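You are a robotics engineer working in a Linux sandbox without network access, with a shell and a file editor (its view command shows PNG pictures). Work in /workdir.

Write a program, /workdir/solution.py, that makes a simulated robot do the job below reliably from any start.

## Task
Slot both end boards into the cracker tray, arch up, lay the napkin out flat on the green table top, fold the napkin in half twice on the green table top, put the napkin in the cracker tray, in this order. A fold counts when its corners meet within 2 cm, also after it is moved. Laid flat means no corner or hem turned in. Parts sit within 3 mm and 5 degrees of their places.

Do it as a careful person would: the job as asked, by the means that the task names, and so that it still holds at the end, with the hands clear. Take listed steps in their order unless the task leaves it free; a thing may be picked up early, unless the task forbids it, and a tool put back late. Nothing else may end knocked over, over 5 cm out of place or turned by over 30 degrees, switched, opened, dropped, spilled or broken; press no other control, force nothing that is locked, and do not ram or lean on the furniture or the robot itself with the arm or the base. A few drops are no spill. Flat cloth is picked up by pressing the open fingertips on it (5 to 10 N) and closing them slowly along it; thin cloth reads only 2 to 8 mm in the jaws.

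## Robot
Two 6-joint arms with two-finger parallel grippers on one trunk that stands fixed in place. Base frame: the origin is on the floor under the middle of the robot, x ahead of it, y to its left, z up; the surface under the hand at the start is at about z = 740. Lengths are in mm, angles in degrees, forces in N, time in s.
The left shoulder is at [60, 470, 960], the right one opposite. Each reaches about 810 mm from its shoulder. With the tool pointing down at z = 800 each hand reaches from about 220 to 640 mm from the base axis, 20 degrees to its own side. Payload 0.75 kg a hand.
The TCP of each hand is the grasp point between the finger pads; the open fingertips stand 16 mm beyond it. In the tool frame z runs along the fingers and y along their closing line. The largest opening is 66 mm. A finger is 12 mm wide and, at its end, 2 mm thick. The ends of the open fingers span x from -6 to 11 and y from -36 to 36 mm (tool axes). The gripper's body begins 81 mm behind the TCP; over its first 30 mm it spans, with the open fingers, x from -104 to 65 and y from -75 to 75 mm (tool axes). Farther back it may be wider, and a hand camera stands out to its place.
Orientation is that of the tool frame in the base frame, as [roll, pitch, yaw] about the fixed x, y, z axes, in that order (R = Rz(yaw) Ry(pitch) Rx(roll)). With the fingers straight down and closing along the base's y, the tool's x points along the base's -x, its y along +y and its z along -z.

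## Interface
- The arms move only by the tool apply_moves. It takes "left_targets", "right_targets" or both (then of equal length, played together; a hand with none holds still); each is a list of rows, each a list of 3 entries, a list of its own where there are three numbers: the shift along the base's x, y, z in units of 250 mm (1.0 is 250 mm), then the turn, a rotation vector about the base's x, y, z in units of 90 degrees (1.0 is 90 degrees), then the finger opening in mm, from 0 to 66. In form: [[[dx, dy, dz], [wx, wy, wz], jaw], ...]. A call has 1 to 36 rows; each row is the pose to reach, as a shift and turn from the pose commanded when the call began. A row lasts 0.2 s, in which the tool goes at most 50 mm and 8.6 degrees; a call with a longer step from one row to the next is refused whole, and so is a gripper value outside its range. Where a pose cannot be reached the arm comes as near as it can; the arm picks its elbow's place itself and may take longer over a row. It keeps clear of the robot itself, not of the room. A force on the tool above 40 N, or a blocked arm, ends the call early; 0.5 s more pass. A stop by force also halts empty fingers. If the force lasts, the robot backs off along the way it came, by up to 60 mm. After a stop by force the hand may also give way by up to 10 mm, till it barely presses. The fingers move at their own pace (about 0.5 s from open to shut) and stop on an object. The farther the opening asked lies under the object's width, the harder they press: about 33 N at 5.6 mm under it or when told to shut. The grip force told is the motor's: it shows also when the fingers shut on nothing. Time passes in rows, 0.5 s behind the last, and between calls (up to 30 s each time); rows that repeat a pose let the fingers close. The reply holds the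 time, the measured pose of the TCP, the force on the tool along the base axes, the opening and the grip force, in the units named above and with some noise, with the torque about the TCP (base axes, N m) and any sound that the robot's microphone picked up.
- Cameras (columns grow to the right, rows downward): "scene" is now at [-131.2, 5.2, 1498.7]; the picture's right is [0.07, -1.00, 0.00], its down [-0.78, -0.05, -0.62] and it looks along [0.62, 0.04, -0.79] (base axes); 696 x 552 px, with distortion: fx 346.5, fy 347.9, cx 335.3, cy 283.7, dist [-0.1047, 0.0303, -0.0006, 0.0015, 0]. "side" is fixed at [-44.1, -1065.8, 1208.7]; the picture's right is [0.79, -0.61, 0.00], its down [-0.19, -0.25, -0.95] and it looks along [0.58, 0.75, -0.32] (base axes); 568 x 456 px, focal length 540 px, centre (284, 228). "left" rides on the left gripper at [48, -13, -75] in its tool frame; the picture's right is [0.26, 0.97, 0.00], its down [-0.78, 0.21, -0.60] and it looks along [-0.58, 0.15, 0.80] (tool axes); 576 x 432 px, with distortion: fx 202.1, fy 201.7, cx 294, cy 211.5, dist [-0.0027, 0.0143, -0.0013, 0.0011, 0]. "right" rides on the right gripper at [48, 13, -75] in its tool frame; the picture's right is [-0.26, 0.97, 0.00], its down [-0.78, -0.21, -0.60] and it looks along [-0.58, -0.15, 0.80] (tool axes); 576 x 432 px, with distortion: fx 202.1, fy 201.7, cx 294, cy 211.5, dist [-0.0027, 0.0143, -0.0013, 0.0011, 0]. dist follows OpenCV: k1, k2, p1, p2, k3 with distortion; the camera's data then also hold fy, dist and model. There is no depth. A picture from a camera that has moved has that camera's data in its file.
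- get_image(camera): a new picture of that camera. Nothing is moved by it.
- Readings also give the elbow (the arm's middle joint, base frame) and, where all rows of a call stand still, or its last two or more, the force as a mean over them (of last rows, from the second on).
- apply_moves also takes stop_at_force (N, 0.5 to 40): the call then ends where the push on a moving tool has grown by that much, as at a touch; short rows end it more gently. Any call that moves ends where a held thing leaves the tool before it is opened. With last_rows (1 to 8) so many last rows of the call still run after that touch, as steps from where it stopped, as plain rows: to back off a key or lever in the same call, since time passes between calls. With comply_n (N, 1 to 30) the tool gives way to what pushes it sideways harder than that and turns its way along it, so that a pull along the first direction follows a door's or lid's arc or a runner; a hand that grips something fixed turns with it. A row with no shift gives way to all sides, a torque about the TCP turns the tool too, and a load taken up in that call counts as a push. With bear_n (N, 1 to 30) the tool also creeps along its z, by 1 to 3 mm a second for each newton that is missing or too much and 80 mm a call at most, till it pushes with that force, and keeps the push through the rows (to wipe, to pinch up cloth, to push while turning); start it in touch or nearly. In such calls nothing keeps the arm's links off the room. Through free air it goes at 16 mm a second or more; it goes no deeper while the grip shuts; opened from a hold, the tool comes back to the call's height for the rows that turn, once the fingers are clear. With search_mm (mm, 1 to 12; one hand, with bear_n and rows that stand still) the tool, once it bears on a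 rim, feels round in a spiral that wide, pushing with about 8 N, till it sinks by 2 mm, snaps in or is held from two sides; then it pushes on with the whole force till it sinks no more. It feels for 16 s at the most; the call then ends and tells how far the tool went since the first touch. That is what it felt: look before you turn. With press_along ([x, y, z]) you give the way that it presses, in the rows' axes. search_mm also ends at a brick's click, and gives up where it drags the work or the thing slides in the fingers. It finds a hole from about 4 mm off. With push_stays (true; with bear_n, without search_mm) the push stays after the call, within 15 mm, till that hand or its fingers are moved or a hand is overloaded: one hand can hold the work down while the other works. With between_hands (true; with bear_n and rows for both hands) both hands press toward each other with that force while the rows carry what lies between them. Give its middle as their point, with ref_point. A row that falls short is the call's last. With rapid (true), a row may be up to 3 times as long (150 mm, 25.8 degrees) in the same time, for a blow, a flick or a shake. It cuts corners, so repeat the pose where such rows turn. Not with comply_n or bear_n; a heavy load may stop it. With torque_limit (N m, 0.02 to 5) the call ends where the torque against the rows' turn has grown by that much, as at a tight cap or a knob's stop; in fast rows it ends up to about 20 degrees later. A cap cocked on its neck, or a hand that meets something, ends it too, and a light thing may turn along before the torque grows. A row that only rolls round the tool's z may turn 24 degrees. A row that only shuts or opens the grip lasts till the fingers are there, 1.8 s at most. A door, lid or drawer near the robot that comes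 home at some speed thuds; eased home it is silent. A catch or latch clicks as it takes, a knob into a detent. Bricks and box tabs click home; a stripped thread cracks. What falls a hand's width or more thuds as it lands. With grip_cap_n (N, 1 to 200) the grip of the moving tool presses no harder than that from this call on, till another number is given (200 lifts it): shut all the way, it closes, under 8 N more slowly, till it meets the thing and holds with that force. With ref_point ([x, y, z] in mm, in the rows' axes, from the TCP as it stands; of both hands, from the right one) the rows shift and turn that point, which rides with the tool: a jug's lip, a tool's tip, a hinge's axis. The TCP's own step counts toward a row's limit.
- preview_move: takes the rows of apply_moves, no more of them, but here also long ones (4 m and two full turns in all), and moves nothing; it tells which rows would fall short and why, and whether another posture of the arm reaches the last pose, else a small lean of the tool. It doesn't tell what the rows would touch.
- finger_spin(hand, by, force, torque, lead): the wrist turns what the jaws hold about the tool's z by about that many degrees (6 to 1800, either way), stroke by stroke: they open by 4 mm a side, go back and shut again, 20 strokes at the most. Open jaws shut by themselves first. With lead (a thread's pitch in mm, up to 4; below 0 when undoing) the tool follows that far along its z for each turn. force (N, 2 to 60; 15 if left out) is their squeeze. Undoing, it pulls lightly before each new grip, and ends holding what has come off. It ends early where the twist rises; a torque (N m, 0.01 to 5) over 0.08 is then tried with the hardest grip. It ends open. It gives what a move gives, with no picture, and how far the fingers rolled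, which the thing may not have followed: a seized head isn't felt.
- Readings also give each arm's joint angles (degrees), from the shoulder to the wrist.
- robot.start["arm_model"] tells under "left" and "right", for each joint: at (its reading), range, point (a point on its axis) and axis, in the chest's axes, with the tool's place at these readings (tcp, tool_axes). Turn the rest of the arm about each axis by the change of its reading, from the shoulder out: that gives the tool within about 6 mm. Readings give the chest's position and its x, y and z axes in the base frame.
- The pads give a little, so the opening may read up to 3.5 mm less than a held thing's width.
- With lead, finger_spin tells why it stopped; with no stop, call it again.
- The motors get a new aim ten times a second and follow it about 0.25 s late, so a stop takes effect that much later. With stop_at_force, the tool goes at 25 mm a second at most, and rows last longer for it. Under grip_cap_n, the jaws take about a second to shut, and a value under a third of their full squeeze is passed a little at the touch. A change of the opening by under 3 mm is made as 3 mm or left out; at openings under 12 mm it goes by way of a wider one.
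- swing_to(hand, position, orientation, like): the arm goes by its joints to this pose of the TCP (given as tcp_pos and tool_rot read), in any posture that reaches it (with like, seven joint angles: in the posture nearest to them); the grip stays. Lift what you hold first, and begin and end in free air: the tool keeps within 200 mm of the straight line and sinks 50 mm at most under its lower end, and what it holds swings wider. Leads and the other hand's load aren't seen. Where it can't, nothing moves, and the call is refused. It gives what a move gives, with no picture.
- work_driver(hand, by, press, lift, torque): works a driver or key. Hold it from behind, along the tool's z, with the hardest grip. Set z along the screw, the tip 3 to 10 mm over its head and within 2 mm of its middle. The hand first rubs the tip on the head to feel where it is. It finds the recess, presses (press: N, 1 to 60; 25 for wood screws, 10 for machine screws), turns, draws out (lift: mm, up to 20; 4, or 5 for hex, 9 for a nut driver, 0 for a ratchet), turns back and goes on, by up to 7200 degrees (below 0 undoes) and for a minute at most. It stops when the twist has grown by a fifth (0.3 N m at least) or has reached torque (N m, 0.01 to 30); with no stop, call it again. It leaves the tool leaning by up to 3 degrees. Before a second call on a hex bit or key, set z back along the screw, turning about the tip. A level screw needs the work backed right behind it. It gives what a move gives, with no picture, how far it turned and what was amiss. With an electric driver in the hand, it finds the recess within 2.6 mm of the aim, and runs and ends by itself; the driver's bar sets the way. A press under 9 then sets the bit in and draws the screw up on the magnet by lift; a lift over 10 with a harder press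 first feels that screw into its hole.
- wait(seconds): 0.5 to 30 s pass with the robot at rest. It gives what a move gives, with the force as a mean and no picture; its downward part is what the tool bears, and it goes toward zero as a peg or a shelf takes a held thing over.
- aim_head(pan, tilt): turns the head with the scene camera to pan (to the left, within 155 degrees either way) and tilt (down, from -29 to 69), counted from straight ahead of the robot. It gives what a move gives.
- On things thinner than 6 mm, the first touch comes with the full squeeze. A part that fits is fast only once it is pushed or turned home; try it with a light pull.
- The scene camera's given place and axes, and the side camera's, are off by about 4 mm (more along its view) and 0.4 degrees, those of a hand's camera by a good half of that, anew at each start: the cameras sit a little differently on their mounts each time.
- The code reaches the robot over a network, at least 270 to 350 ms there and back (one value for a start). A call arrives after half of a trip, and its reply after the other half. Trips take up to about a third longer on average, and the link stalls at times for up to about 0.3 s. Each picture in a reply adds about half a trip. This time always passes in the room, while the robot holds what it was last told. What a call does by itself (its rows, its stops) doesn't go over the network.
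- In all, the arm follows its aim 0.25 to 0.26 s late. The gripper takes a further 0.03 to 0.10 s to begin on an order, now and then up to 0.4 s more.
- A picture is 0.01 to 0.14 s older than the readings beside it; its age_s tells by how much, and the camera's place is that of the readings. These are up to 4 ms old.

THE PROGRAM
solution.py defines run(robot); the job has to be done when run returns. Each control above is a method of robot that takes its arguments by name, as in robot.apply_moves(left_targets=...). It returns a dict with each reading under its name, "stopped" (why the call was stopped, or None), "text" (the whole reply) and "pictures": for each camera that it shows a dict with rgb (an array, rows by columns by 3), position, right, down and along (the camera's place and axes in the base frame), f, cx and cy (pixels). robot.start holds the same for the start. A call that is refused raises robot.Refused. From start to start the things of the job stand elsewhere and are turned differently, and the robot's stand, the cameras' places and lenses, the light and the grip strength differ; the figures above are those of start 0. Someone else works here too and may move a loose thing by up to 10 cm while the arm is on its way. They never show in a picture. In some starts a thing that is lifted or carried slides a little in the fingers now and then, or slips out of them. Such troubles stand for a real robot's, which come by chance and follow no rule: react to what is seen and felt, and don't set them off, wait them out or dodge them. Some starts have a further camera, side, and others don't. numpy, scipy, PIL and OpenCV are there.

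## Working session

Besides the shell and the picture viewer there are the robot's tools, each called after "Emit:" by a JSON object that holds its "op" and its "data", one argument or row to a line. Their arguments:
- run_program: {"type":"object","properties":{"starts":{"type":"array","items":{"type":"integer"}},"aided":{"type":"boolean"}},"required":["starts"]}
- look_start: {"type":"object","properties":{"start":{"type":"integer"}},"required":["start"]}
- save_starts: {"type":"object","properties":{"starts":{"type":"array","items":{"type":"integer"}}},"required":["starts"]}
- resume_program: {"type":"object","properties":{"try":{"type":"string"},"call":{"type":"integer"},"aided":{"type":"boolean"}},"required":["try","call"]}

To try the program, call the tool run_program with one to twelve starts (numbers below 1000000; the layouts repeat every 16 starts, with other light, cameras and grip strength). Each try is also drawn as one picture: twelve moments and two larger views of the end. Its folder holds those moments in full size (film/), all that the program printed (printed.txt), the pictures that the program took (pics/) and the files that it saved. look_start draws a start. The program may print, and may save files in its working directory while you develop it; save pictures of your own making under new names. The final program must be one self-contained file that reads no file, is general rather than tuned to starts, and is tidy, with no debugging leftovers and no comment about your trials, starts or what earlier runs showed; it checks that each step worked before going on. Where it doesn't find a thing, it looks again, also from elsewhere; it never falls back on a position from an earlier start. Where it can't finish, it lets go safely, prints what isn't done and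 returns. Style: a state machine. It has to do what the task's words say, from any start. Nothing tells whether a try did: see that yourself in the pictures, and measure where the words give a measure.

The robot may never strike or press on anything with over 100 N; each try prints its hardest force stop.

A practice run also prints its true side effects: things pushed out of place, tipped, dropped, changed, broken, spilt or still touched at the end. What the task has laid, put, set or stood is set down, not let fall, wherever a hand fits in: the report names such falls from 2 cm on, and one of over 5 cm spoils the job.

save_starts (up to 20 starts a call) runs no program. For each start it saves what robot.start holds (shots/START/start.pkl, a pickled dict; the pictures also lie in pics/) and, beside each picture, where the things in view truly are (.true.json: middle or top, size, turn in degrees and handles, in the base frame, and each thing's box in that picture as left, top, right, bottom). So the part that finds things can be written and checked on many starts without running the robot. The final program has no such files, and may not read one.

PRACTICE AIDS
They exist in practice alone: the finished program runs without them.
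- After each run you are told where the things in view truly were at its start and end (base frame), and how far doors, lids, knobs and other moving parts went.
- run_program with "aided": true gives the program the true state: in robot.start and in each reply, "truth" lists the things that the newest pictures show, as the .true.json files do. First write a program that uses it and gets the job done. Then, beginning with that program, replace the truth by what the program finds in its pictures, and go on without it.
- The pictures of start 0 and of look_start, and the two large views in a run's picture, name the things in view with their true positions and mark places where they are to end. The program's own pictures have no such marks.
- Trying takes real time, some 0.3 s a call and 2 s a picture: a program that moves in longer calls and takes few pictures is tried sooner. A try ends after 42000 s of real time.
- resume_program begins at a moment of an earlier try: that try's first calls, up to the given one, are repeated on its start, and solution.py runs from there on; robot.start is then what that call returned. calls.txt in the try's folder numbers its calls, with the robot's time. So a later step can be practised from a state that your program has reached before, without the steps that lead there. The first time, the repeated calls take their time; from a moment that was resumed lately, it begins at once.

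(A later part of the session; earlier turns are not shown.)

Emit:
{"op": "run_program", "data": {
  "starts": [0,2,3,4,5,6,7,8,9,10,13,15],
  "aided": true
}}

```text
start 0: the program ran to its end; ended at 288 s after 101 calls; force stops 0; side effects: none; picture: runs/025_start0/film.png
truly, at the start (base frame, mm): cracker tray middle [418.0, -350.0, 761.0], turned -8.0 degrees; end board middle [612.0, -293.0, 775.0], turned -100.0 degrees; end board middle [655.0, -301.0, 775.0], turned -100.0 degrees; napkin middle [425.0, 376.0, 759.0], its own corners [[376.0, 390.0, 740.0], [350.0, 308.0, 741.0], [526.0, 376.0, 741.0], [437.0, 501.0, 741.0]], 28% lying open; green table top top [595.0, 40.0, 740.0], turned -90.0 degrees; cracker tray top [418.0, -350.0, 748.0], turned -8.0 degrees; pineapple pulp bundle middle [365.0, -740.0, 763.0], turned -90.0 degrees; small saucer middle [365.0, -740.0, 748.0], turned -90.0 degrees; juice glass middle [345.0, -855.0, 765.0], turned -90.0 degrees; wooden piston middle [400.0, -635.0, 763.0], turned -90.0 degrees; perforated sleeve middle [535.0, -665.0, 775.0], turned -90.0 degrees; juice pan middle [519.0, -815.0, 753.0], turned -90.0 degrees; press frame middle [472.0, -1040.0, 858.0], turned -90.0 degrees
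truly, at the end (base frame, mm): cracker tray middle [418.0, -350.0, 761.0], turned -8.0 degrees; end board middle [612.0, -293.0, 775.0], turned -100.0 degrees; end board middle [655.0, -301.0, 775.0], turned -100.0 degrees; napkin middle [420.0, 32.0, 743.0], its own corners [[383.0, 217.0, 741.0], [295.0, -112.0, 741.0], [519.0, -170.0, 741.0], [591.0, 170.0, 741.0]], 76% lying open; green table top top [595.0, 40.0, 740.0], turned -90.0 degrees; cracker tray top [418.0, -350.0, 748.0], turned -8.0 degrees; wooden piston middle [400.0, -635.0, 763.0], turned -90.0 degrees; pineapple pulp bundle middle [365.0, -740.0, 763.0], turned -90.0 degrees; small saucer middle [365.0, -740.0, 748.0], turned -90.0 degrees; perforated sleeve middle [535.0, -665.0, 775.0], turned -90.0 degrees
dhhhh*f! ,1) (591,170,1) top 25 open 0.76 d [213 231 341 348 409 410]
calls 101 sim 287 real 2889

start 2: the program ran to its end; ended at 343 s after 119 calls; force stops 0; side effects: none; picture: runs/025_start2/film.png
truly, at the start (base frame, mm): cracker tray middle [420.0, -344.0, 761.0], turned 176.0 degrees; end board middle [635.0, -310.0, 775.0], turned -120.0 degrees; end board middle [673.0, -332.0, 775.0], turned -120.0 degrees; napkin middle [454.0, 333.0, 758.0], its own corners [[426.0, 385.0, 741.0], [341.0, 343.0, 741.0], [533.0, 252.0, 741.0], [528.0, 413.0, 743.0]], 29% lying open; green table top top [595.0, 40.0, 740.0], turned -90.0 degrees; cracker tray top [420.0, -344.0, 748.0], turned 176.0 degrees; pineapple pulp bundle middle [365.0, -740.0, 763.0], turned -90.0 degrees; small saucer middle [365.0, -740.0, 748.0], turned -90.0 degrees; juice glass middle [345.0, -855.0, 765.0], turned -90.0 degrees; wooden piston middle [400.0, -635.0, 763.0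], turned -90.0 degrees; perforated sleeve middle [535.0, -665.0, 775.0], turned -90.0 degrees; juice pan middle [519.0, -815.0, 753.0], turned -90.0 degrees
truly, at the end (base frame, mm): cracker tray middle [420.0, -344.0, 761.0], turned 176.0 degrees; end board middle [635.0, -310.0, 775.0], turned -120.0 degrees; end board middle [673.0, -332.0, 775.0], turned -120.0 degrees; napkin middle [413.0, 68.0, 743.0], its own corners [[285.0, 205.0, 741.0], [360.0, -91.0, 741.0], [391.0, -113.0, 741.0], [300.0, 207.0, 741.0]], 49% lying open; green table top top [595.0, 40.0, 740.0], turned -90.0 degrees; cracker tray top [420.0, -344.0, 748.0], turned 176.0 degrees; wooden piston middle [400.0, -635.0, 763.0], turned -90.0 degrees; pineapple pulp bundle middle [365.0, -740.0, 763.0], turned -90.0 degrees; small saucer middle [365.0, -740.0, 748.0], turned -90.0 degrees; perforated sleeve middle [535.0, -665.0, 775.0], turned -90.0 degrees
dhhhh*ff! ,1) (300,207,1) top 18 open 0.49 d [ 15  38 304 305 333 335]
calls 119 sim 342 real 3476

start 3: the program ran to its end; ended at 262 s after 92 calls; force stops 0; side effects: none; picture: runs/025_start3/film.png
truly, at the start (base frame, mm): cracker tray middle [424.0, -257.0, 761.0], turned -95.0 degrees; end board middle [646.0, -157.0, 775.0], turned -86.0 degrees; end board middle [690.0, -154.0, 775.0], turned -86.0 degrees; napkin middle [503.0, 403.0, 756.0], its own corners [[456.0, 439.0, 740.0], [428.0, 330.0, 741.0], [617.0, 362.0, 741.0], [582.0, 530.0, 741.0]], 32% lying open; green table top top [595.0, 90.0, 740.0], turned -90.0 degrees; cracker tray top [424.0, -257.0, 748.0], turned -95.0 degrees; pineapple pulp bundle middle [365.0, -690.0, 763.0], turned -90.0 degrees; juice glass middle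 [345.0, -805.0, 765.0], turned -90.0 degrees; small saucer middle [365.0, -690.0, 748.0], turned -90.0 degrees; juice pan middle [519.0, -765.0, 753.0], turned -90.0 degrees; perforated sleeve middle [535.0, -615.0, 775.0], turned -90.0 degrees; wooden piston middle [400.0, -585.0, 763.0], turned -90.0 degrees; press frame middle [472.0, -990.0, 858.0], turned -90.0 degrees
truly, at the end (base frame, mm): cracker tray middle [424.0, -257.0, 761.0], turned -95.0 degrees; end board middle [646.0, -157.0, 775.0], turned -86.0 degrees; end board middle [690.0, -154.0, 775.0], turned -86.0 degrees; napkin middle [470.0, 61.0, 741.0], its own corners [[583.0, 234.0, 752.0], [302.0, 225.0, 741.0], [319.0, -118.0, 741.0], [596.0, -103.0, 745.0]], 81% lying open; green table top top [595.0, 90.0, 740.0], turned -90.0 degrees; cracker tray top [424.0, -257.0, 748.0], turned -95.0 degrees; wooden piston middle [400.0, -585.0, 763.0], turned -90.0 degrees; pineapple pulp bundle middle [365.0, -690.0, 763.0], turned -90.0 degrees; small saucer middle [365.0, -690.0, 748.0], turned -90.0 degrees; perforated sleeve middle [535.0, -615.0, 775.0], turned -90.0 degrees; juice glass middle [345.0, -805.0, 765.0], turned -90.0 degrees
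dhhhh 1) (596,-103,5) top 12 open 0.81 d [277 281 337 343 440 440]
calls 92 sim 261 real 2529

start 4: the program ran to its end; ended at 264 s after 97 calls; force stops 0; side effects: none; picture: runs/025_start4/film.png
truly, at the start (base frame, mm): cracker tray middle [351.0, -256.0, 761.0], turned -87.0 degrees; end board middle [565.0, -134.0, 775.0], turned -111.0 degrees; end board middle [606.0, -149.0, 775.0], turned -111.0 degrees; napkin middle [397.0, 352.0, 759.0], its own corners [[378.0, 427.0, 741.0], [302.0, 354.0, 741.0], [480.0, 277.0, 741.0], [510.0, 408.0, 741.0]], 26% lying open; green table top top [545.0, 90.0, 740.0], turned -90.0 degrees; cracker tray top [351.0, -256.0, 748.0], turned -87.0 degrees; pineapple pulp bundle middle [315.0, -690.0, 763.0], turned -90.0 degrees; small saucer middle [315.0, -690.0, 748.0], turned -90.0 degrees; wooden piston middle [350.0, -585.0, 763.0], turned -90.0 degrees; perforated sleeve middle [485.0, -615.0, 775.0], turned -90.0 degrees; juice glass middle [295.0, -805.0, 765.0], turned -90.0 degrees; juice pan middle [469.0, -765.0, 753.0], turned -90.0 degrees; press frame middle [422.0, -990.0, 858.0], turned -90.0 degrees
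truly, at the end (base frame, mm): cracker tray middle [351.0, -256.0, 761.0], turned -87.0 degrees; end board middle [565.0, -134.0, 775.0], turned -111.0 degrees; end board middle [606.0, -149.0, 775.0], turned -111.0 degrees; napkin middle [364.0, 106.0, 743.0], its own corners [[253.0, 302.0, 741.0], [223.0, 16.0, 741.0], [488.0, -89.0, 741.0], [551.0, 238.0, 741.0]], 81% lying open; green table top top [545.0, 90.0, 740.0], turned -90.0 degrees; cracker tray top [351.0, -256.0, 748.0], turned -87.0 degrees; wooden piston middle [350.0, -585.0, 763.0], turned -90.0 degrees; pineapple pulp bundle middle [315.0, -690.0, 763.0], turned -90.0 degrees; small saucer middle [315.0, -690.0, 748.0], turned -90.0 degrees; perforated sleeve middle [485.0, -615.0, 775.0], turned -90.0 degrees; juice glass middle [295.0, -805.0, 765.0], turned -90.0 degrees
dhhhh ,1) (551,238,1) top 21 open 0.81 d [285 288 305 333 396 456]
calls 97 sim 263 real 3097

start 5: the program ran to its end; ended at 357 s after 131 calls; force stops 0; side effects: none; picture: runs/025_start5/film.png
truly, at the start (base frame, mm): cracker tray middle [412.0, -325.0, 761.0], turned -97.0 degrees; end board middle [634.0, -233.0, 775.0], turned -101.0 degrees; end board middle [677.0, -242.0, 775.0], turned -101.0 degrees; napkin middle [461.0, 363.0, 758.0], its own corners [[439.0, 423.0, 741.0], [358.0, 369.0, 744.0], [551.0, 301.0, 741.0], [537.0, 446.0, 741.0]], 24% lying open; green table top top [595.0, 40.0, 740.0], turned -90.0 degrees; cracker tray top [412.0, -325.0, 748.0], turned -97.0 degrees; pineapple pulp bundle middle [365.0, -740.0, 763.0], turned -90.0 degrees; small saucer middle [365.0, -740.0, 748.0], turned -90.0 degrees; wooden piston middle [400.0, -635.0, 763.0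], turned -90.0 degrees; juice glass middle [345.0, -855.0, 765.0], turned -90.0 degrees; perforated sleeve middle [535.0, -665.0, 775.0], turned -90.0 degrees; juice pan middle [519.0, -815.0, 753.0], turned -90.0 degrees; press frame middle [472.0, -1040.0, 858.0], turned -90.0 degrees
truly, at the end (base frame, mm): cracker tray middle [412.0, -325.0, 761.0], turned -97.0 degrees; end board middle [634.0, -233.0, 775.0], turned -101.0 degrees; end board middle [677.0, -242.0, 775.0], turned -101.0 degrees; napkin middle [383.0, 23.0, 746.0], its own corners [[511.0, 10.0, 741.0], [460.0, -27.0, 741.0], [480.0, -15.0, 742.0], [398.0, 2.0, 741.0]], 28% lying open; green table top top [595.0, 40.0, 740.0], turned -90.0 degrees; cracker tray top [412.0, -325.0, 748.0], turned -97.0 degrees; wooden piston middle [400.0, -635.0, 763.0], turned -90.0 degrees; pineapple pulp bundle middle [365.0, -740.0, 763.0], turned -90.0 degrees; small saucer middle [365.0, -740.0, 748.0], turned -90.0 degrees; perforated sleeve middle [535.0, -665.0, 775.0], turned -90.0 degrees
dhhhh*ffT! 15,2) (398,2,1) top 31 open 0.28 d [ 23  40  63  68  84 113]
calls 131 sim 356 real 3468

start 6: the program ran to its end; ended at 258 s after 95 calls; force stops 0; side effects: none; picture: runs/025_start6/film.png
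truly, at the start (base frame, mm): cracker tray middle [352.0, -332.0, 761.0], turned -84.0 degrees; end board middle [595.0, -253.0, 775.0], turned -81.0 degrees; end board middle [638.0, -246.0, 775.0], turned -81.0 degrees; napkin middle [344.0, 309.0, 760.0], its own corners [[311.0, 363.0, 741.0], [246.0, 282.0, 742.0], [453.0, 275.0, 741.0], [368.0, 401.0, 743.0]], 25% lying open; green table top top [545.0, 90.0, 740.0], turned -90.0 degrees; cracker tray top [352.0, -332.0, 748.0], turned -84.0 degrees; pineapple pulp bundle middle [315.0, -690.0, 763.0], turned -90.0 degrees; small saucer middle [315.0, -690.0, 748.0], turned -90.0 degrees; juice glass middle [295.0, -805.0, 765.0], turned -90.0 degrees; wooden piston middle [350.0, -585.0, 763.0], turned -90.0 degrees; perforated sleeve middle [485.0, -615.0, 775.0], turned -90.0 degrees; juice pan middle [469.0, -765.0, 753.0], turned -90.0 degrees; press frame middle [422.0, -990.0, 858.0], turned -90.0 degrees; leaflet middle [694.0, 172.0, 873.0], turned -100.0 degrees
truly, at the end (base frame, mm): cracker tray middle [352.0, -332.0, 761.0], turned -84.0 degrees; end board middle [595.0, -253.0, 775.0], turned -81.0 degrees; end board middle [638.0, -246.0, 775.0], turned -81.0 degrees; napkin middle [399.0, 33.0, 744.0], its own corners [[595.0, 164.0, 741.0], [263.0, 231.0, 744.0], [246.0, -70.0, 741.0], [509.0, -157.0, 752.0]], 88% lying open; green table top top [545.0, 90.0, 740.0], turned -90.0 degrees; cracker tray top [352.0, -332.0, 748.0], turned -84.0 degrees; wooden piston middle [350.0, -585.0, 763.0], turned -90.0 degrees; pineapple pulp bundle middle [315.0, -690.0, 763.0], turned -90.0 degrees; small saucer middle [315.0, -690.0, 748.0], turned -90.0 degrees; perforated sleeve middle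 [485.0, -615.0, 775.0], turned -90.0 degrees; juice glass middle [295.0, -805.0, 765.0], turned -90.0 degrees
dhhhh ) (509,-157,12) top 32 open 0.88 d [277 301 333 339 420 459]
calls 95 sim 258 real 3061

start 7: the program ran to its end; ended at 249 s after 97 calls; force stops 0; side effects: none; picture: runs/025_start7/film.png
truly, at the start (base frame, mm): cracker tray middle [462.0, -347.0, 761.0], turned 92.0 degrees; end board middle [663.0, -233.0, 775.0], turned -81.0 degrees; end board middle [706.0, -226.0, 775.0], turned -81.0 degrees; napkin middle [449.0, 323.0, 758.0], its own corners [[412.0, 355.0, 741.0], [344.0, 309.0, 742.0], [527.0, 256.0, 741.0], [544.0, 413.0, 741.0]], 28% lying open; green table top top [645.0, 40.0, 740.0], turned -90.0 degrees; cracker tray top [462.0, -347.0, 748.0], turned 92.0 degrees; pineapple pulp bundle middle [415.0, -740.0, 763.0], turned -90.0 degrees; small saucer middle [415.0, -740.0, 748.0], turned -90.0 degrees; juice glass middle [395.0, -855.0, 765.0], turned -90.0 degrees; wooden piston middle [450.0, -635.0, 763.0], turned -90.0 degrees; perforated sleeve middle [585.0, -665.0, 775.0], turned -90.0 degrees; juice pan middle [569.0, -815.0, 753.0], turned -90.0 degrees
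truly, at the end (base frame, mm): cracker tray middle [462.0, -347.0, 761.0], turned 92.0 degrees; end board middle [663.0, -233.0, 775.0], turned -81.0 degrees; end board middle [706.0, -226.0, 775.0], turned -81.0 degrees; napkin middle [415.0, 105.0, 744.0], its own corners [[479.0, 327.0, 741.0], [311.0, 221.0, 758.0], [326.0, -112.0, 742.0], [619.0, 10.0, 742.0]], 78% lying open; green table top top [645.0, 40.0, 740.0], turned -90.0 degrees; cracker tray top [462.0, -347.0, 748.0], turned 92.0 degrees; wooden piston middle [450.0, -635.0, 763.0], turned -90.0 degrees; pineapple pulp bundle middle [415.0, -740.0, 763.0], turned -90.0 degrees; small saucer middle [415.0, -740.0, 748.0], turned -90.0 degrees
dhhhh 2,2) (619,10,2) top 30 open 0.78 d [199 317 334 347 374 465]
calls 97 sim 249 real 2951

start 8: the program ran to its end; ended at 252 s after 91 calls; force stops 0; side effects: none; picture: runs/025_start8/film.png
truly, at the start (base frame, mm): cracker tray middle [374.0, -252.0, 761.0], turned -87.0 degrees; end board middle [619.0, -223.0, 775.0], turned -91.0 degrees; end board middle [663.0, -223.0, 775.0], turned -91.0 degrees; napkin middle [382.0, 425.0, 758.0], its own corners [[342.0, 457.0, 741.0], [292.0, 379.0, 748.0], [485.0, 420.0, 741.0], [444.0, 556.0, 741.0]], 27% lying open; green table top top [545.0, 90.0, 740.0], turned -90.0 degrees; cracker tray top [374.0, -252.0, 748.0], turned -87.0 degrees; pineapple pulp bundle middle [315.0, -690.0, 763.0], turned -90.0 degrees; small saucer middle [315.0, -690.0, 748.0], turned -90.0 degrees; juice glass middle [295.0, -805.0, 765.0], turned -90.0 degrees; perforated sleeve middle [485.0, -615.0, 775.0], turned -90.0 degrees; wooden piston middle [350.0, -585.0, 763.0], turned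 -90.0 degrees; leaflet middle [739.0, 182.0, 873.0], turned -85.0 degrees; juice pan middle [469.0, -765.0, 753.0], turned -90.0 degrees; press frame middle [422.0, -990.0, 858.0], turned -90.0 degrees
truly, at the end (base frame, mm): cracker tray middle [374.0, -252.0, 761.0], turned -87.0 degrees; end board middle [619.0, -223.0, 775.0], turned -91.0 degrees; end board middle [663.0, -223.0, 775.0], turned -91.0 degrees; napkin middle [428.0, 85.0, 743.0], its own corners [[561.0, 244.0, 741.0], [286.0, 272.0, 741.0], [246.0, -67.0, 741.0], [551.0, -58.0, 763.0]], 85% lying open; green table top top [545.0, 90.0, 740.0], turned -90.0 degrees; cracker tray top [374.0, -252.0, 748.0], turned -87.0 degrees; wooden piston middle [350.0, -585.0, 763.0], turned -90.0 degrees; pineapple pulp bundle middle [315.0, -690.0, 763.0], turned -90.0 degrees; small saucer middle [315.0, -690.0, 748.0], turned -90.0 degrees; perforated sleeve middle [485.0, -615.0, 775.0], turned -90.0 degrees; juice glass middle [295.0, -805.0, 765.0], turned -90.0 degrees
dhh!hh 1) (551,-58,23) top 23 open 0.85 d [276 303 306 341 424 443]
calls 91 sim 252 real 2866

start 9: the program ran to its end; ended at 234 s after 87 calls; force stops 0; side effects: none; picture: runs/025_start9/film.png
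truly, at the start (base frame, mm): cracker tray middle [362.0, -301.0, 761.0], turned -89.0 degrees; end board middle [583.0, -216.0, 775.0], turned -77.0 degrees; end board middle [626.0, -206.0, 775.0], turned -77.0 degrees; napkin middle [403.0, 327.0, 756.0], its own corners [[345.0, 357.0, 740.0], [303.0, 263.0, 741.0], [500.0, 318.0, 741.0], [441.0, 462.0, 741.0]], 33% lying open; green table top top [545.0, 40.0, 740.0], turned -90.0 degrees; cracker tray top [362.0, -301.0, 748.0], turned -89.0 degrees; pineapple pulp bundle middle [315.0, -740.0, 763.0], turned -90.0 degrees; small saucer middle [315.0, -740.0, 748.0], turned -90.0 degrees; wooden piston middle [350.0, -635.0, 763.0], turned -90.0 degrees; juice glass middle [295.0, -855.0, 765.0], turned -90.0 degrees; perforated sleeve middle [485.0, -665.0, 775.0], turned -90.0 degrees; juice pan middle [469.0, -815.0, 753.0], turned -90.0 degrees; press frame middle [422.0, -1040.0, 858.0], turned -90.0 degrees
truly, at the end (base frame, mm): cracker tray middle [362.0, -301.0, 761.0], turned -89.0 degrees; end board middle [583.0, -216.0, 775.0], turned -77.0 degrees; end board middle [626.0, -206.0, 775.0], turned -77.0 degrees; napkin middle [478.0, 80.0, 742.0], its own corners [[312.0, 245.0, 741.0], [327.0, -96.0, 741.0], [609.0, -84.0, 747.0], [589.0, 258.0, 741.0]], 82% lying open; green table top top [545.0, 40.0, 740.0], turned -90.0 degrees; cracker tray top [362.0, -301.0, 748.0], turned -89.0 degrees; wooden piston middle [350.0, -635.0, 763.0], turned -90.0 degrees; pineapple pulp bundle middle [315.0, -740.0, 763.0], turned -90.0 degrees; perforated sleeve middle [485.0, -665.0, 775.0], turned -90.0 degrees; small saucer middle [315.0, -740.0, 748.0], turned -90.0 degrees
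dhh!hh ,7) (589,258,1) top 25 open 0.82 d [277 282 341 343 440 443]
calls 87 sim 233 real 2318

start 10: the program ran to its end; ended at 265 s after 97 calls; force stops 0; side effects: none; picture: runs/025_start10/film.png
truly, at the start (base frame, mm): cracker tray middle [358.0, -330.0, 761.0], turned -94.0 degrees; end board middle [549.0, -142.0, 775.0], turned -101.0 degrees; end board middle [592.0, -151.0, 775.0], turned -101.0 degrees; napkin middle [368.0, 307.0, 759.0], its own corners [[337.0, 347.0, 741.0], [260.0, 296.0, 741.0], [458.0, 227.0, 741.0], [481.0, 399.0, 762.0]], 30% lying open; green table top top [545.0, 40.0, 740.0], turned -90.0 degrees; cracker tray top [358.0, -330.0, 748.0], turned -94.0 degrees; pineapple pulp bundle middle [315.0, -740.0, 763.0], turned -90.0 degrees; small saucer middle [315.0, -740.0, 748.0], turned -90.0 degrees; wooden piston middle [350.0, -635.0, 763.0], turned -90.0 degrees; perforated sleeve middle [485.0, -665.0, 775.0], turned -90.0 degrees; juice glass middle [295.0, -855.0, 765.0], turned -90.0 degrees; juice pan middle [469.0, -815.0, 753.0], turned -90.0 degrees; leaflet middle [734.0, 78.0, 873.0], turned -91.0 degrees; press frame middle [422.0, -1040.0, 858.0], turned -90.0 degrees
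truly, at the end (base frame, mm): cracker tray middle [358.0, -330.0, 761.0], turned -94.0 degrees; end board middle [549.0, -142.0, 775.0], turned -101.0 degrees; end board middle [592.0, -151.0, 775.0], turned -101.0 degrees; napkin middle [374.0, 133.0, 744.0], its own corners [[281.0, -6.0, 741.0], [472.0, -76.0, 741.0], [577.0, 249.0, 741.0], [242.0, 323.0, 741.0]], 81% lying open; green table top top [545.0, 40.0, 740.0], turned -90.0 degrees; cracker tray top [358.0, -330.0, 748.0], turned -94.0 degrees; wooden piston middle [350.0, -635.0, 763.0], turned -90.0 degrees; pineapple pulp bundle middle [315.0, -740.0, 763.0], turned -90.0 degrees; perforated sleeve middle [485.0, -665.0, 775.0], turned -90.0 degrees; small saucer middle [315.0, -740.0, 748.0], turned -90.0 degrees
dhhhh ,1) (242,323,1) top 31 open 0.81 d [203 331 342 343 391 461]
calls 97 sim 264 real 2874

start 13: the program ran to its end; ended at 257 s after 95 calls; force stops 0; side effects: none; picture: runs/025_start13/film.png
truly, at the start (base frame, mm): cracker tray middle [363.0, -240.0, 761.0], turned -93.0 degrees; end board middle [573.0, -130.0, 775.0], turned -118.0 degrees; end board middle [612.0, -151.0, 775.0], turned -118.0 degrees; napkin middle [368.0, 427.0, 761.0], its own corners [[323.0, 471.0, 741.0], [273.0, 386.0, 748.0], [477.0, 423.0, 741.0], [433.0, 533.0, 741.0]], 24% lying open; green table top top [545.0, 90.0, 740.0], turned -90.0 degrees; cracker tray top [363.0, -240.0, 748.0], turned -93.0 degrees; pineapple pulp bundle middle [315.0, -690.0, 763.0], turned -90.0 degrees; small saucer middle [315.0, -690.0, 748.0], turned -90.0 degrees; wooden piston middle [350.0, -585.0, 763.0], turned -90.0 degrees; perforated sleeve middle [485.0, -615.0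, 775.0], turned -90.0 degrees; juice glass middle [295.0, -805.0, 765.0], turned -90.0 degrees; juice pan middle [469.0, -765.0, 753.0], turned -90.0 degrees; press frame middle [422.0, -990.0, 858.0], turned -90.0 degrees
truly, at the end (base frame, mm): cracker tray middle [363.0, -240.0, 761.0], turned -93.0 degrees; end board middle [573.0, -130.0, 775.0], turned -118.0 degrees; end board middle [612.0, -151.0, 775.0], turned -118.0 degrees; napkin middle [424.0, 109.0, 742.0], its own corners [[291.0, 306.0, 741.0], [238.0, -35.0, 741.0], [560.0, -84.0, 746.0], [573.0, 254.0, 741.0]], 87% lying open; green table top top [545.0, 90.0, 740.0], turned -90.0 degrees; cracker tray top [363.0, -240.0, 748.0], turned -93.0 degrees; wooden piston middle [350.0, -585.0, 763.0], turned -90.0 degrees; pineapple pulp bundle middle [315.0, -690.0, 763.0], turned -90.0 degrees; small saucer middle [315.0, -690.0, 748.0], turned -90.0 degrees; perforated sleeve middle [485.0, -615.0, 775.0], turned -90.0 degrees; juice glass middle [295.0, -805.0, 765.0], turned -90.0 degrees
dhhmhh ,6) (573,254,1) top 17 open 0.87 d [287 326 338 345 442 474]
calls 95 sim 256 real 2755

start 15: the program ran to its end; ended at 255 s after 91 calls; force stops 0; side effects: none; picture: runs/025_start15/film.png
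truly, at the start (base frame, mm): cracker tray middle [360.0, -174.0, 761.0], turned -93.0 degrees; end board middle [586.0, -141.0, 775.0], turned -76.0 degrees; end board middle [628.0, -130.0, 775.0], turned -76.0 degrees; napkin middle [422.0, 405.0, 757.0], its own corners [[385.0, 452.0, 741.0], [315.0, 373.0, 741.0], [524.0, 367.0, 741.0], [532.0, 508.0, 745.0]], 30% lying open; green table top top [545.0, 90.0, 740.0], turned -90.0 degrees; cracker tray top [360.0, -174.0, 748.0], turned -93.0 degrees; pineapple pulp bundle middle [315.0, -690.0, 763.0], turned -90.0 degrees; perforated sleeve middle [485.0, -615.0, 775.0], turned -90.0 degrees; small saucer middle [315.0, -690.0, 748.0], turned -90.0 degrees; wooden piston middle [350.0, -585.0, 763.0], turned -90.0 degrees; juice glass middle [295.0, -805.0, 765.0], turned -90.0 degrees; juice pan middle [469.0, -765.0, 753.0], turned -90.0 degrees; press frame middle [422.0, -990.0, 858.0], turned -90.0 degrees
truly, at the end (base frame, mm): cracker tray middle [360.0, -174.0, 761.0], turned -93.0 degrees; end board middle [586.0, -141.0, 775.0], turned -76.0 degrees; end board middle [628.0, -130.0, 775.0], turned -76.0 degrees; napkin middle [376.0, 207.0, 746.0], its own corners [[498.0, 394.0, 741.0], [527.0, 49.0, 741.0], [283.0, 44.0, 741.0], [348.0, 354.0, 759.0]], 65% lying open; green table top top [545.0, 90.0, 740.0], turned -90.0 degrees; cracker tray top [360.0, -174.0, 748.0], turned -93.0 degrees; wooden piston middle [350.0, -585.0, 763.0], turned -90.0 degrees; pineapple pulp bundle middle [315.0, -690.0, 763.0], turned -90.0 degrees; small saucer middle [315.0, -690.0, 748.0], turned -90.0 degrees; perforated sleeve middle [485.0, -615.0, 775.0], turned -90.0 degrees; juice glass middle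 [295.0, -805.0, 765.0], turned -90.0 degrees
dhhhh! 1) (348,354,19) top 29 open 0.65 d [156 244 317 346 354 411]
calls 91 sim 255 real 2691
```

```bash
cd /workdir/dev; NOAIR=1 python3 mv.py 025 0,2,3,4,5,6
```

```text
(no output)
```

View /workdir/v/a.png

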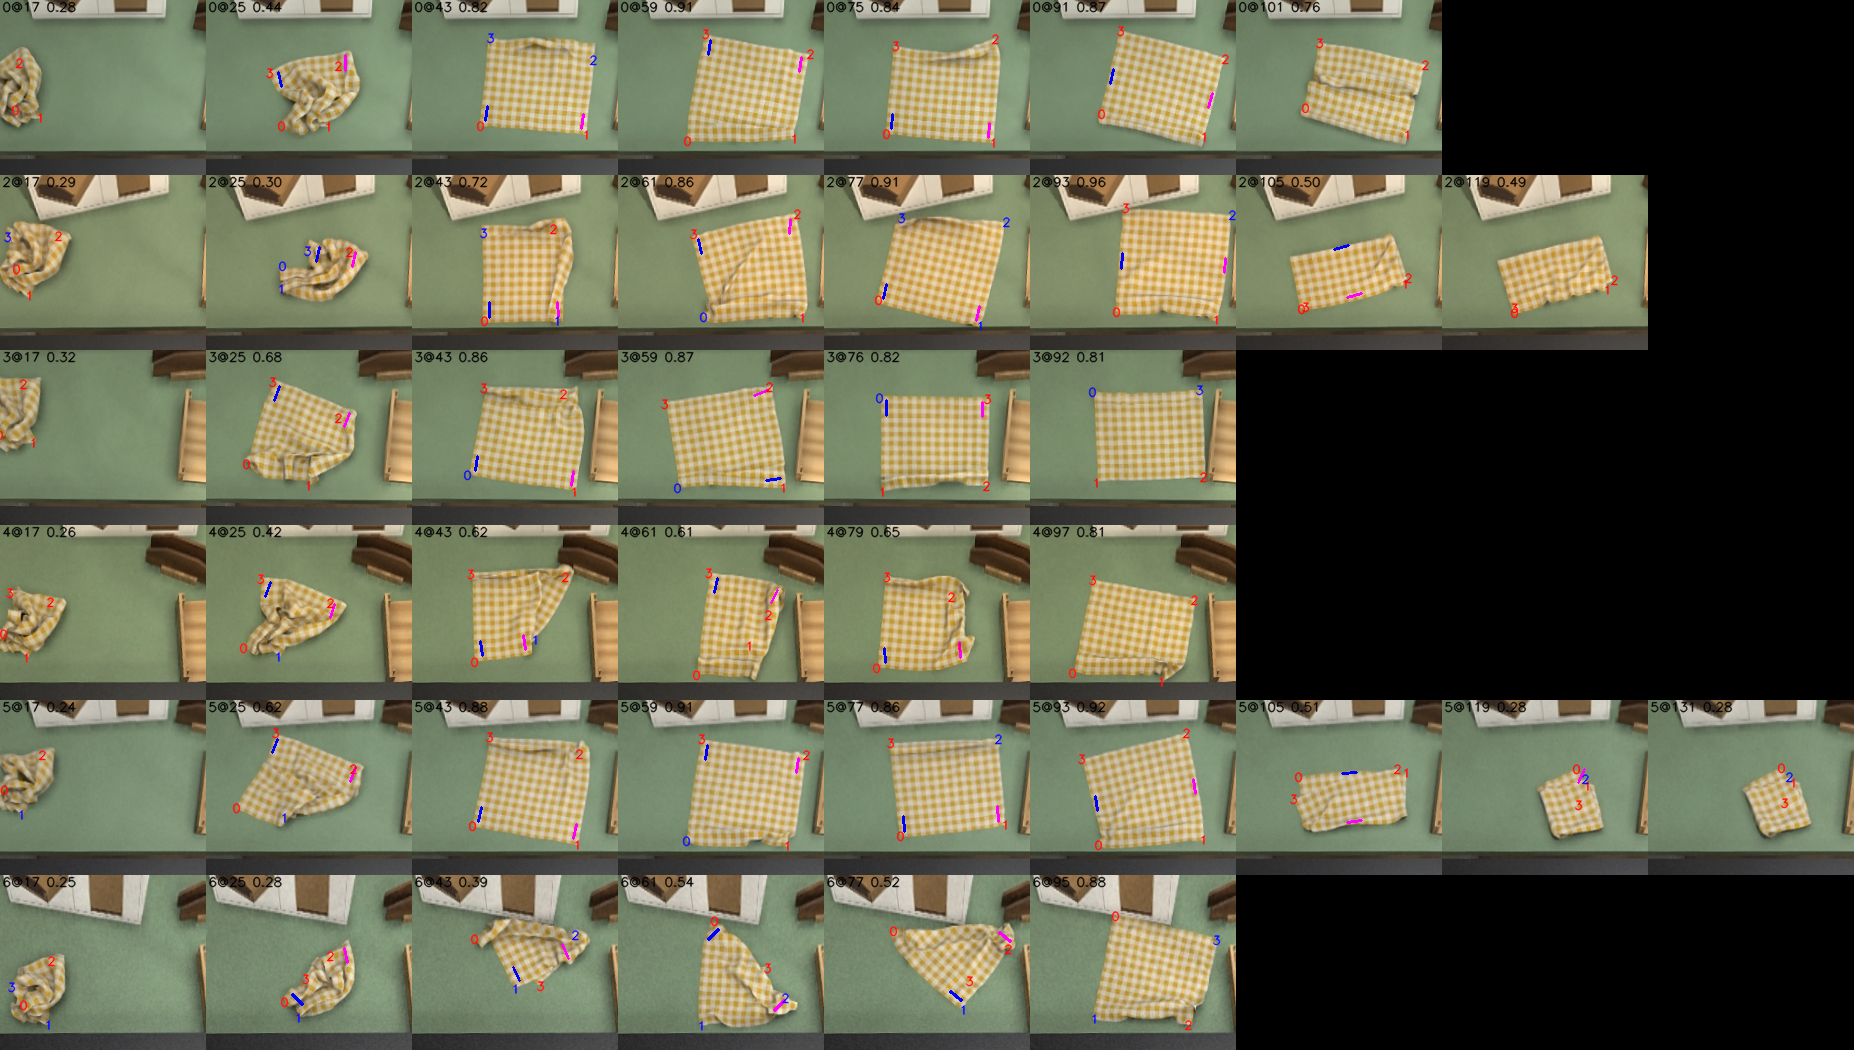

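```bash
cd /workdir/runs; awk '/^\[(59|6[0-9]|7[0-7]) /' 025_start5/dev.txt | cut -c1-260 | grep -v "edges\|====\|cloth"; echo; awk '/^\[(7[6-9]|8[0-9]|9[0-2]) /' 025_start3/dev.txt | cut -c1-260 | grep -v "edges\|====\|cloth"; grep -h "SETBACK\|stopped\|REFUSED" 025_start*/dev.txt | cut -c1-200
```

```text
[59 t150 r1356] VIEW (271,217,10) (259,-105,1) (550,-164,1) (603,172,1) top 22 open 0.91 d [297 322 335 340 442 472]
[59 t150 r1357] take l [562. 155.] yaw -99 lean 15 r [ 519. -137.] yaw -99 lean 5
[63 t161 r1416]   bear 12.0 l tip [563. 153. 742.] tilt -0.5 gap 46.2 r tip [ 521. -136.  743.] tilt -0.4 gap 46.0
[64 t168 r1544]   bear 12.0 l tip [569. 149. 742.] tilt -0.8 gap 2.2 r tip [ 527. -132.  743.] tilt -0.5 gap 2.2
[64 t168 r1544] pinch l tip [569. 149. 742.] F [-7.  4. 13.] gap 2.2 fl -0.4 r tip [ 527. -132.  743.] F [-4. -2. 13.] gap 2.2 fl 1.9 (295,221,1) (259,-108,1) (537,-157,0) (589,169,1) top 19 open 0.89 d [282 299 330 331 431 449]
[65 t169 r1578] follow l tip [558. 154. 754.] F [ 8. -6. -2.] gap 2.2 fl -0.4 r tip [ 518. -138.  758.] F [ 0. -1. -3.] gap 2.2 fl 1.9 (295,221,1) (259,-108,1) (522,-163,1) (575,178,6) top 33 open 0.85 d [269 283 331 345 426 446]
[66 t174 r1651] follow l tip [ 422.  195. 1101.] F [ 1.  1. -2.] gap 2.2 fl -0.4 r tip [ 418.  -93. 1103.] F [ 1.  0. -3.] gap 2.2 fl 1.9 (413,228,75) (431,-107,74) (421,-113,341) (427,221,348) top 380 open 0.11 d [267 273 334 335 427 433]
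[68 t177 r1692] stretched l tip [ 422.  207. 1099.] F [ 6. -6.  4.] gap 2.2 fl -0.4 r tip [ 418.  -93. 1104.] F [ 0.  1. -1.] gap 2.2 fl 1.9 span 300
[69 t177 r1702] lay end [610.  50.] line 90 travel [1. 0.] run 410  l [572. 200.] yaw -89 lean 12 r [ 572. -100.] yaw -107 lean 24
[70 t181 r1770] follow l tip [ 198.  200. 1030.] F [ 3. -3.  1.] gap 2.2 fl -0.4 r tip [ 203. -100. 1029.] F [3. 6. 1.] gap 2.2 fl 1.9 (186,227,3) (199,-109,-2) (212,-122,275) (205,226,276) top 307 open 0.10 d [274 278 336 348 435 443]
[71 t186 r1864] follow l tip [528. 200. 776.] F [-7.  3.  0.] gap 2.2 fl -0.4 r tip [ 525. -100.  781.] F [-7. -5.  0.] gap 2.2 fl 1.9 (246,226,1) (240,-113,1) (531,-123,24) (542,225,29) top 56 open 0.88 d [292 297 339 348 451 454]
[72 t188 r1894] follow l tip [504. 199. 745.] F [ 7. -3. -2.] gap 2.2 fl -0.4 r tip [503. -98. 746.] F [0. 1. 2.] gap 2.2 fl 1.9 (247,227,1) (243,-113,1) (520,-119,1) (520,223,2) top 24 open 0.83 d [273 277 340 342 435 441]
[73 t189 r1916]   bear 4 l tip [505. 198. 745.] tilt -0.7 gap 2.2 r tip [503. -98. 745.] tilt -0.3 gap 2.2
[74 t192 r1964]   bear 4 l tip [570. 197. 743.] tilt 5.1 gap 35.9 r tip [572. -95. 748.] tilt 4.9 gap 35.9
[75 t193 r1981] laid out (292,194,1) (327,-143,1) (603,-122,2) (591,226,1) top 18 open 0.86 d [277 301 339 348 443 454]
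[77 t199 r2008] VIEW (292,194,1) (327,-143,1) (603,-122,2) (591,226,1) top 18 open 0.86 d [277 301 339 348 443 454]
[77 t199 r2008] take l [332. 182.] yaw 96 lean 0 r [ 364. -119.] yaw -84 lean 0

[76 t214 r2071] VIEW (571,261,3) (271,252,1) (292,-81,1) (569,-86,1) top 31 open 0.82 d [277 300 334 347 441 451]
[76 t214 r2071] take l [543. 238.] yaw 89 lean 0 r [538. -69.] yaw 89 lean 15
[80 t226 r2128]   bear 12.0 l tip [549. 237. 739.] tilt 0.7 gap 45.9 r tip [539. -67. 745.] tilt 0.3 gap 46.3
[81 t232 r2230]   bear 12.0 l tip [551. 236. 739.] tilt 0.0 gap 2.2 r tip [543. -63. 744.] tilt 0.8 gap 7.4
[81 t232 r2230] pinch l tip [551. 236. 739.] F [-6.  1. 13.] gap 2.2 fl -1.8 r tip [543. -63. 744.] F [-7. -4. 13.] gap 7.4 fl 2.4 (557,258,0) (266,254,1) (290,-78,1) (555,-79,1) top 30 open 0.83 d [265 291 333 337 429 441]
[82 t234 r2249] follow l tip [545. 241. 756.] F [ 0. -2. -3.] gap 2.2 fl -1.8 r tip [536. -71. 755.] F [ 8.  5. -3.] gap 2.0 fl 2.4 (546,263,3) (266,254,1) (290,-78,1) (546,-85,1) top 36 open 0.77 d [256 280 333 348 426 440]
[83 t239 r2292] follow l tip [ 416.  212. 1098.] F [-0. -0. -4.] gap 2.2 fl -1.8 r tip [ 421.  -88. 1100.] F [7. 6. 5.] gap 2.0 fl 2.4 (414,232,342) (403,233,66) (416,-109,66) (429,-105,346) top 375 open 0.09 d [276 280 337 342 439 440]
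[83 t239 r2292] stretched l tip [ 416.  212. 1098.] F [-0. -0. -4.] gap 2.2 fl -1.8 r tip [ 421.  -88. 1100.] F [7. 6. 5.] gap 2.0 fl 2.4 span 301
[84 t239 r2297] lay end [610.  62.] line 90 travel [1. 0.] run 410  l [572. 212.] yaw 89 lean 12 r [572. -88.] yaw 72 lean 18
[85 t243 r2338] follow l tip [ 204.  212. 1029.] F [ 2. -3.  1.] gap 2.2 fl -1.8 r tip [ 198.  -87. 1033.] F [3. 7. 2.] gap 2.0 fl 2.4 (201,229,272) (204,224,-4) (205,-118,4) (204,-109,282) top 310 open 0.10 d [276 278 338 342 438 439]
[86 t248 r2398] follow l tip [525. 214. 772.] F [-8.  4.  1.] gap 2.2 fl -1.8 r tip [529. -88. 778.] F [-9. -6.  0.] gap 2.0 fl 2.4 (522,236,17) (227,227,-4) (237,-115,1) (535,-105,26) top 55 open 0.87 d [296 299 341 342 452 454]
[87 t249 r2412] follow l tip [503. 210. 745.] F [ 6. -4. -2.] gap 2.2 fl -1.8 r tip [502. -88. 747.] F [0. 1. 3.] gap 2.0 fl 2.4 (513,232,1) (231,229,1) (239,-115,1) (515,-104,3) top 24 open 0.81 d [276 282 336 344 438 442]
[88 t251 r2426]   bear 4 l tip [505. 210. 744.] tilt 0.8 gap 2.2 r tip [502. -88. 746.] tilt 0.4 gap 2.0
[89 t254 r2468]   bear 4 l tip [571. 211. 742.] tilt -5.1 gap 35.8 r tip [570. -85. 747.] tilt -4.8 gap 35.8
[90 t255 r2501] laid out (583,234,13) (302,225,1) (319,-118,1) (596,-103,5) top 13 open 0.81 d [277 281 337 343 440 440]
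[92 t261 r2529] VIEW (583,234,12) (302,225,1) (319,-118,1) (596,-103,5) top 12 open 0.81 d [277 281 337 343 440 440]
[34 t91 r660]   stopped: stopped in row 14 (left hand): the force on the tool changed by as much as was asked; the commanded pose now lies on the row's line, as far along as the tool got
[97 t278 r2831]   stopped: stopped in row 2 (right hand): the held thing left the tool; the commanded pose is now the measured one
[97 t278 r2831] SETBACK in follow the napkin slipped from the fingers
[97 t278 r2831] SETBACK in fold the napkin slipped from the fingers
[34 t86 r622]   stopped: stopped in row 8 (left hand): the force on the tool changed by as much as was asked; the commanded pose now lies on the row's line, as far along as the tool got
[34 t88 r695]   stopped: stopped in row 11 (left hand): the force on the tool changed by as much as was asked; the commanded pose now lies on the row's line, as far along as the tool got
[34 t81 r616]   stopped: stopped in row 11 (left hand): the force on the tool changed by as much as was asked; the commanded pose now lies on the row's line, as far along as the tool got
[86 t241 r2582] SETBACK in follow the napkin slipped from the fingers
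[86 t241 r2582] SETBACK in hang the napkin slipped from the fingers
[34 t93 r741]   stopped: stopped in row 30 (left hand): the force on the tool changed by as much as was asked; the commanded pose now lies on the row's line, as far along as the tool got
[116 t333 r3444] SETBACK in take the fingers did not get hold of the napkin
[116 t333 r3444] SETBACK in fold the fingers did not get hold of the napkin
[34 t89 r650]   stopped: stopped in row 9 (left hand): the force on the tool changed by as much as was asked; the commanded pose now lies on the row's line, as far along as the tool got
[34 t87 r688]   stopped: stopped in row 9 (left hand): the force on the tool changed by as much as was asked; the commanded pose now lies on the row's line, as far along as the tool got
[52 t138 r1401]   stopped: stopped in row 9 (left hand): the force on the tool changed by as much as was asked; the commanded pose now lies on the row's line, as far along as the tool got
[70 t190 r2155]   stopped: stopped in row 11 (left hand): the force on the tool changed by as much as was asked; the commanded pose now lies on the row's line, as far along as the tool got
[88 t240 r2836]   stopped: stopped in row 12 (left hand): the force on the tool changed by as much as was asked; the commanded pose now lies on the row's line, as far along as the tool got
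[34 t81 r567]   stopped: stopped in row 2 (left hand): the force on the tool changed by as much as was asked; the commanded pose now lies on the row's line, as far along as the tool got
[129 t350 r3449] SETBACK in take the fingers did not get hold of the napkin
[129 t350 r3449] SETBACK in stow the fingers did not get hold of the napkin
[52 t140 r1539]   stopped: stopped in row 12 (left hand): the force on the tool changed by as much as was asked; the commanded pose now lies on the row's line, as far along as the tool got
[34 t87 r666]   stopped: stopped in row 15 (left hand): the force on the tool changed by as much as was asked; the commanded pose now lies on the row's line, as far along as the tool got
[50 t135 r1186] SETBACK in follow the hands fell short with the napkin
[50 t135 r1186] SETBACK in hang the hands fell short with the napkin
[64 t180 r1928]   stopped: stopped in row 15 (left hand): the force on the tool changed by as much as was asked; the commanded pose now lies on the row's line, as far along as the tool got
[34 t88 r673]   stopped: stopped in row 9 (left hand): the force on the tool changed by as much as was asked; the commanded pose now lies on the row's line, as far along as the tool got
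[49 t130 r1088]   stopped: stopped in row 3 (right hand): the held thing left the tool; the commanded pose is now the measured one
[49 t130 r1088] SETBACK in follow the napkin slipped from the fingers
[49 t130 r1088] SETBACK in hang the napkin slipped from the fingers
```

```bash
cd /workdir/dev; NOAIR=1 python3 mv.py 025 7,8,9,10,13,15
```

```text
(no output)
```

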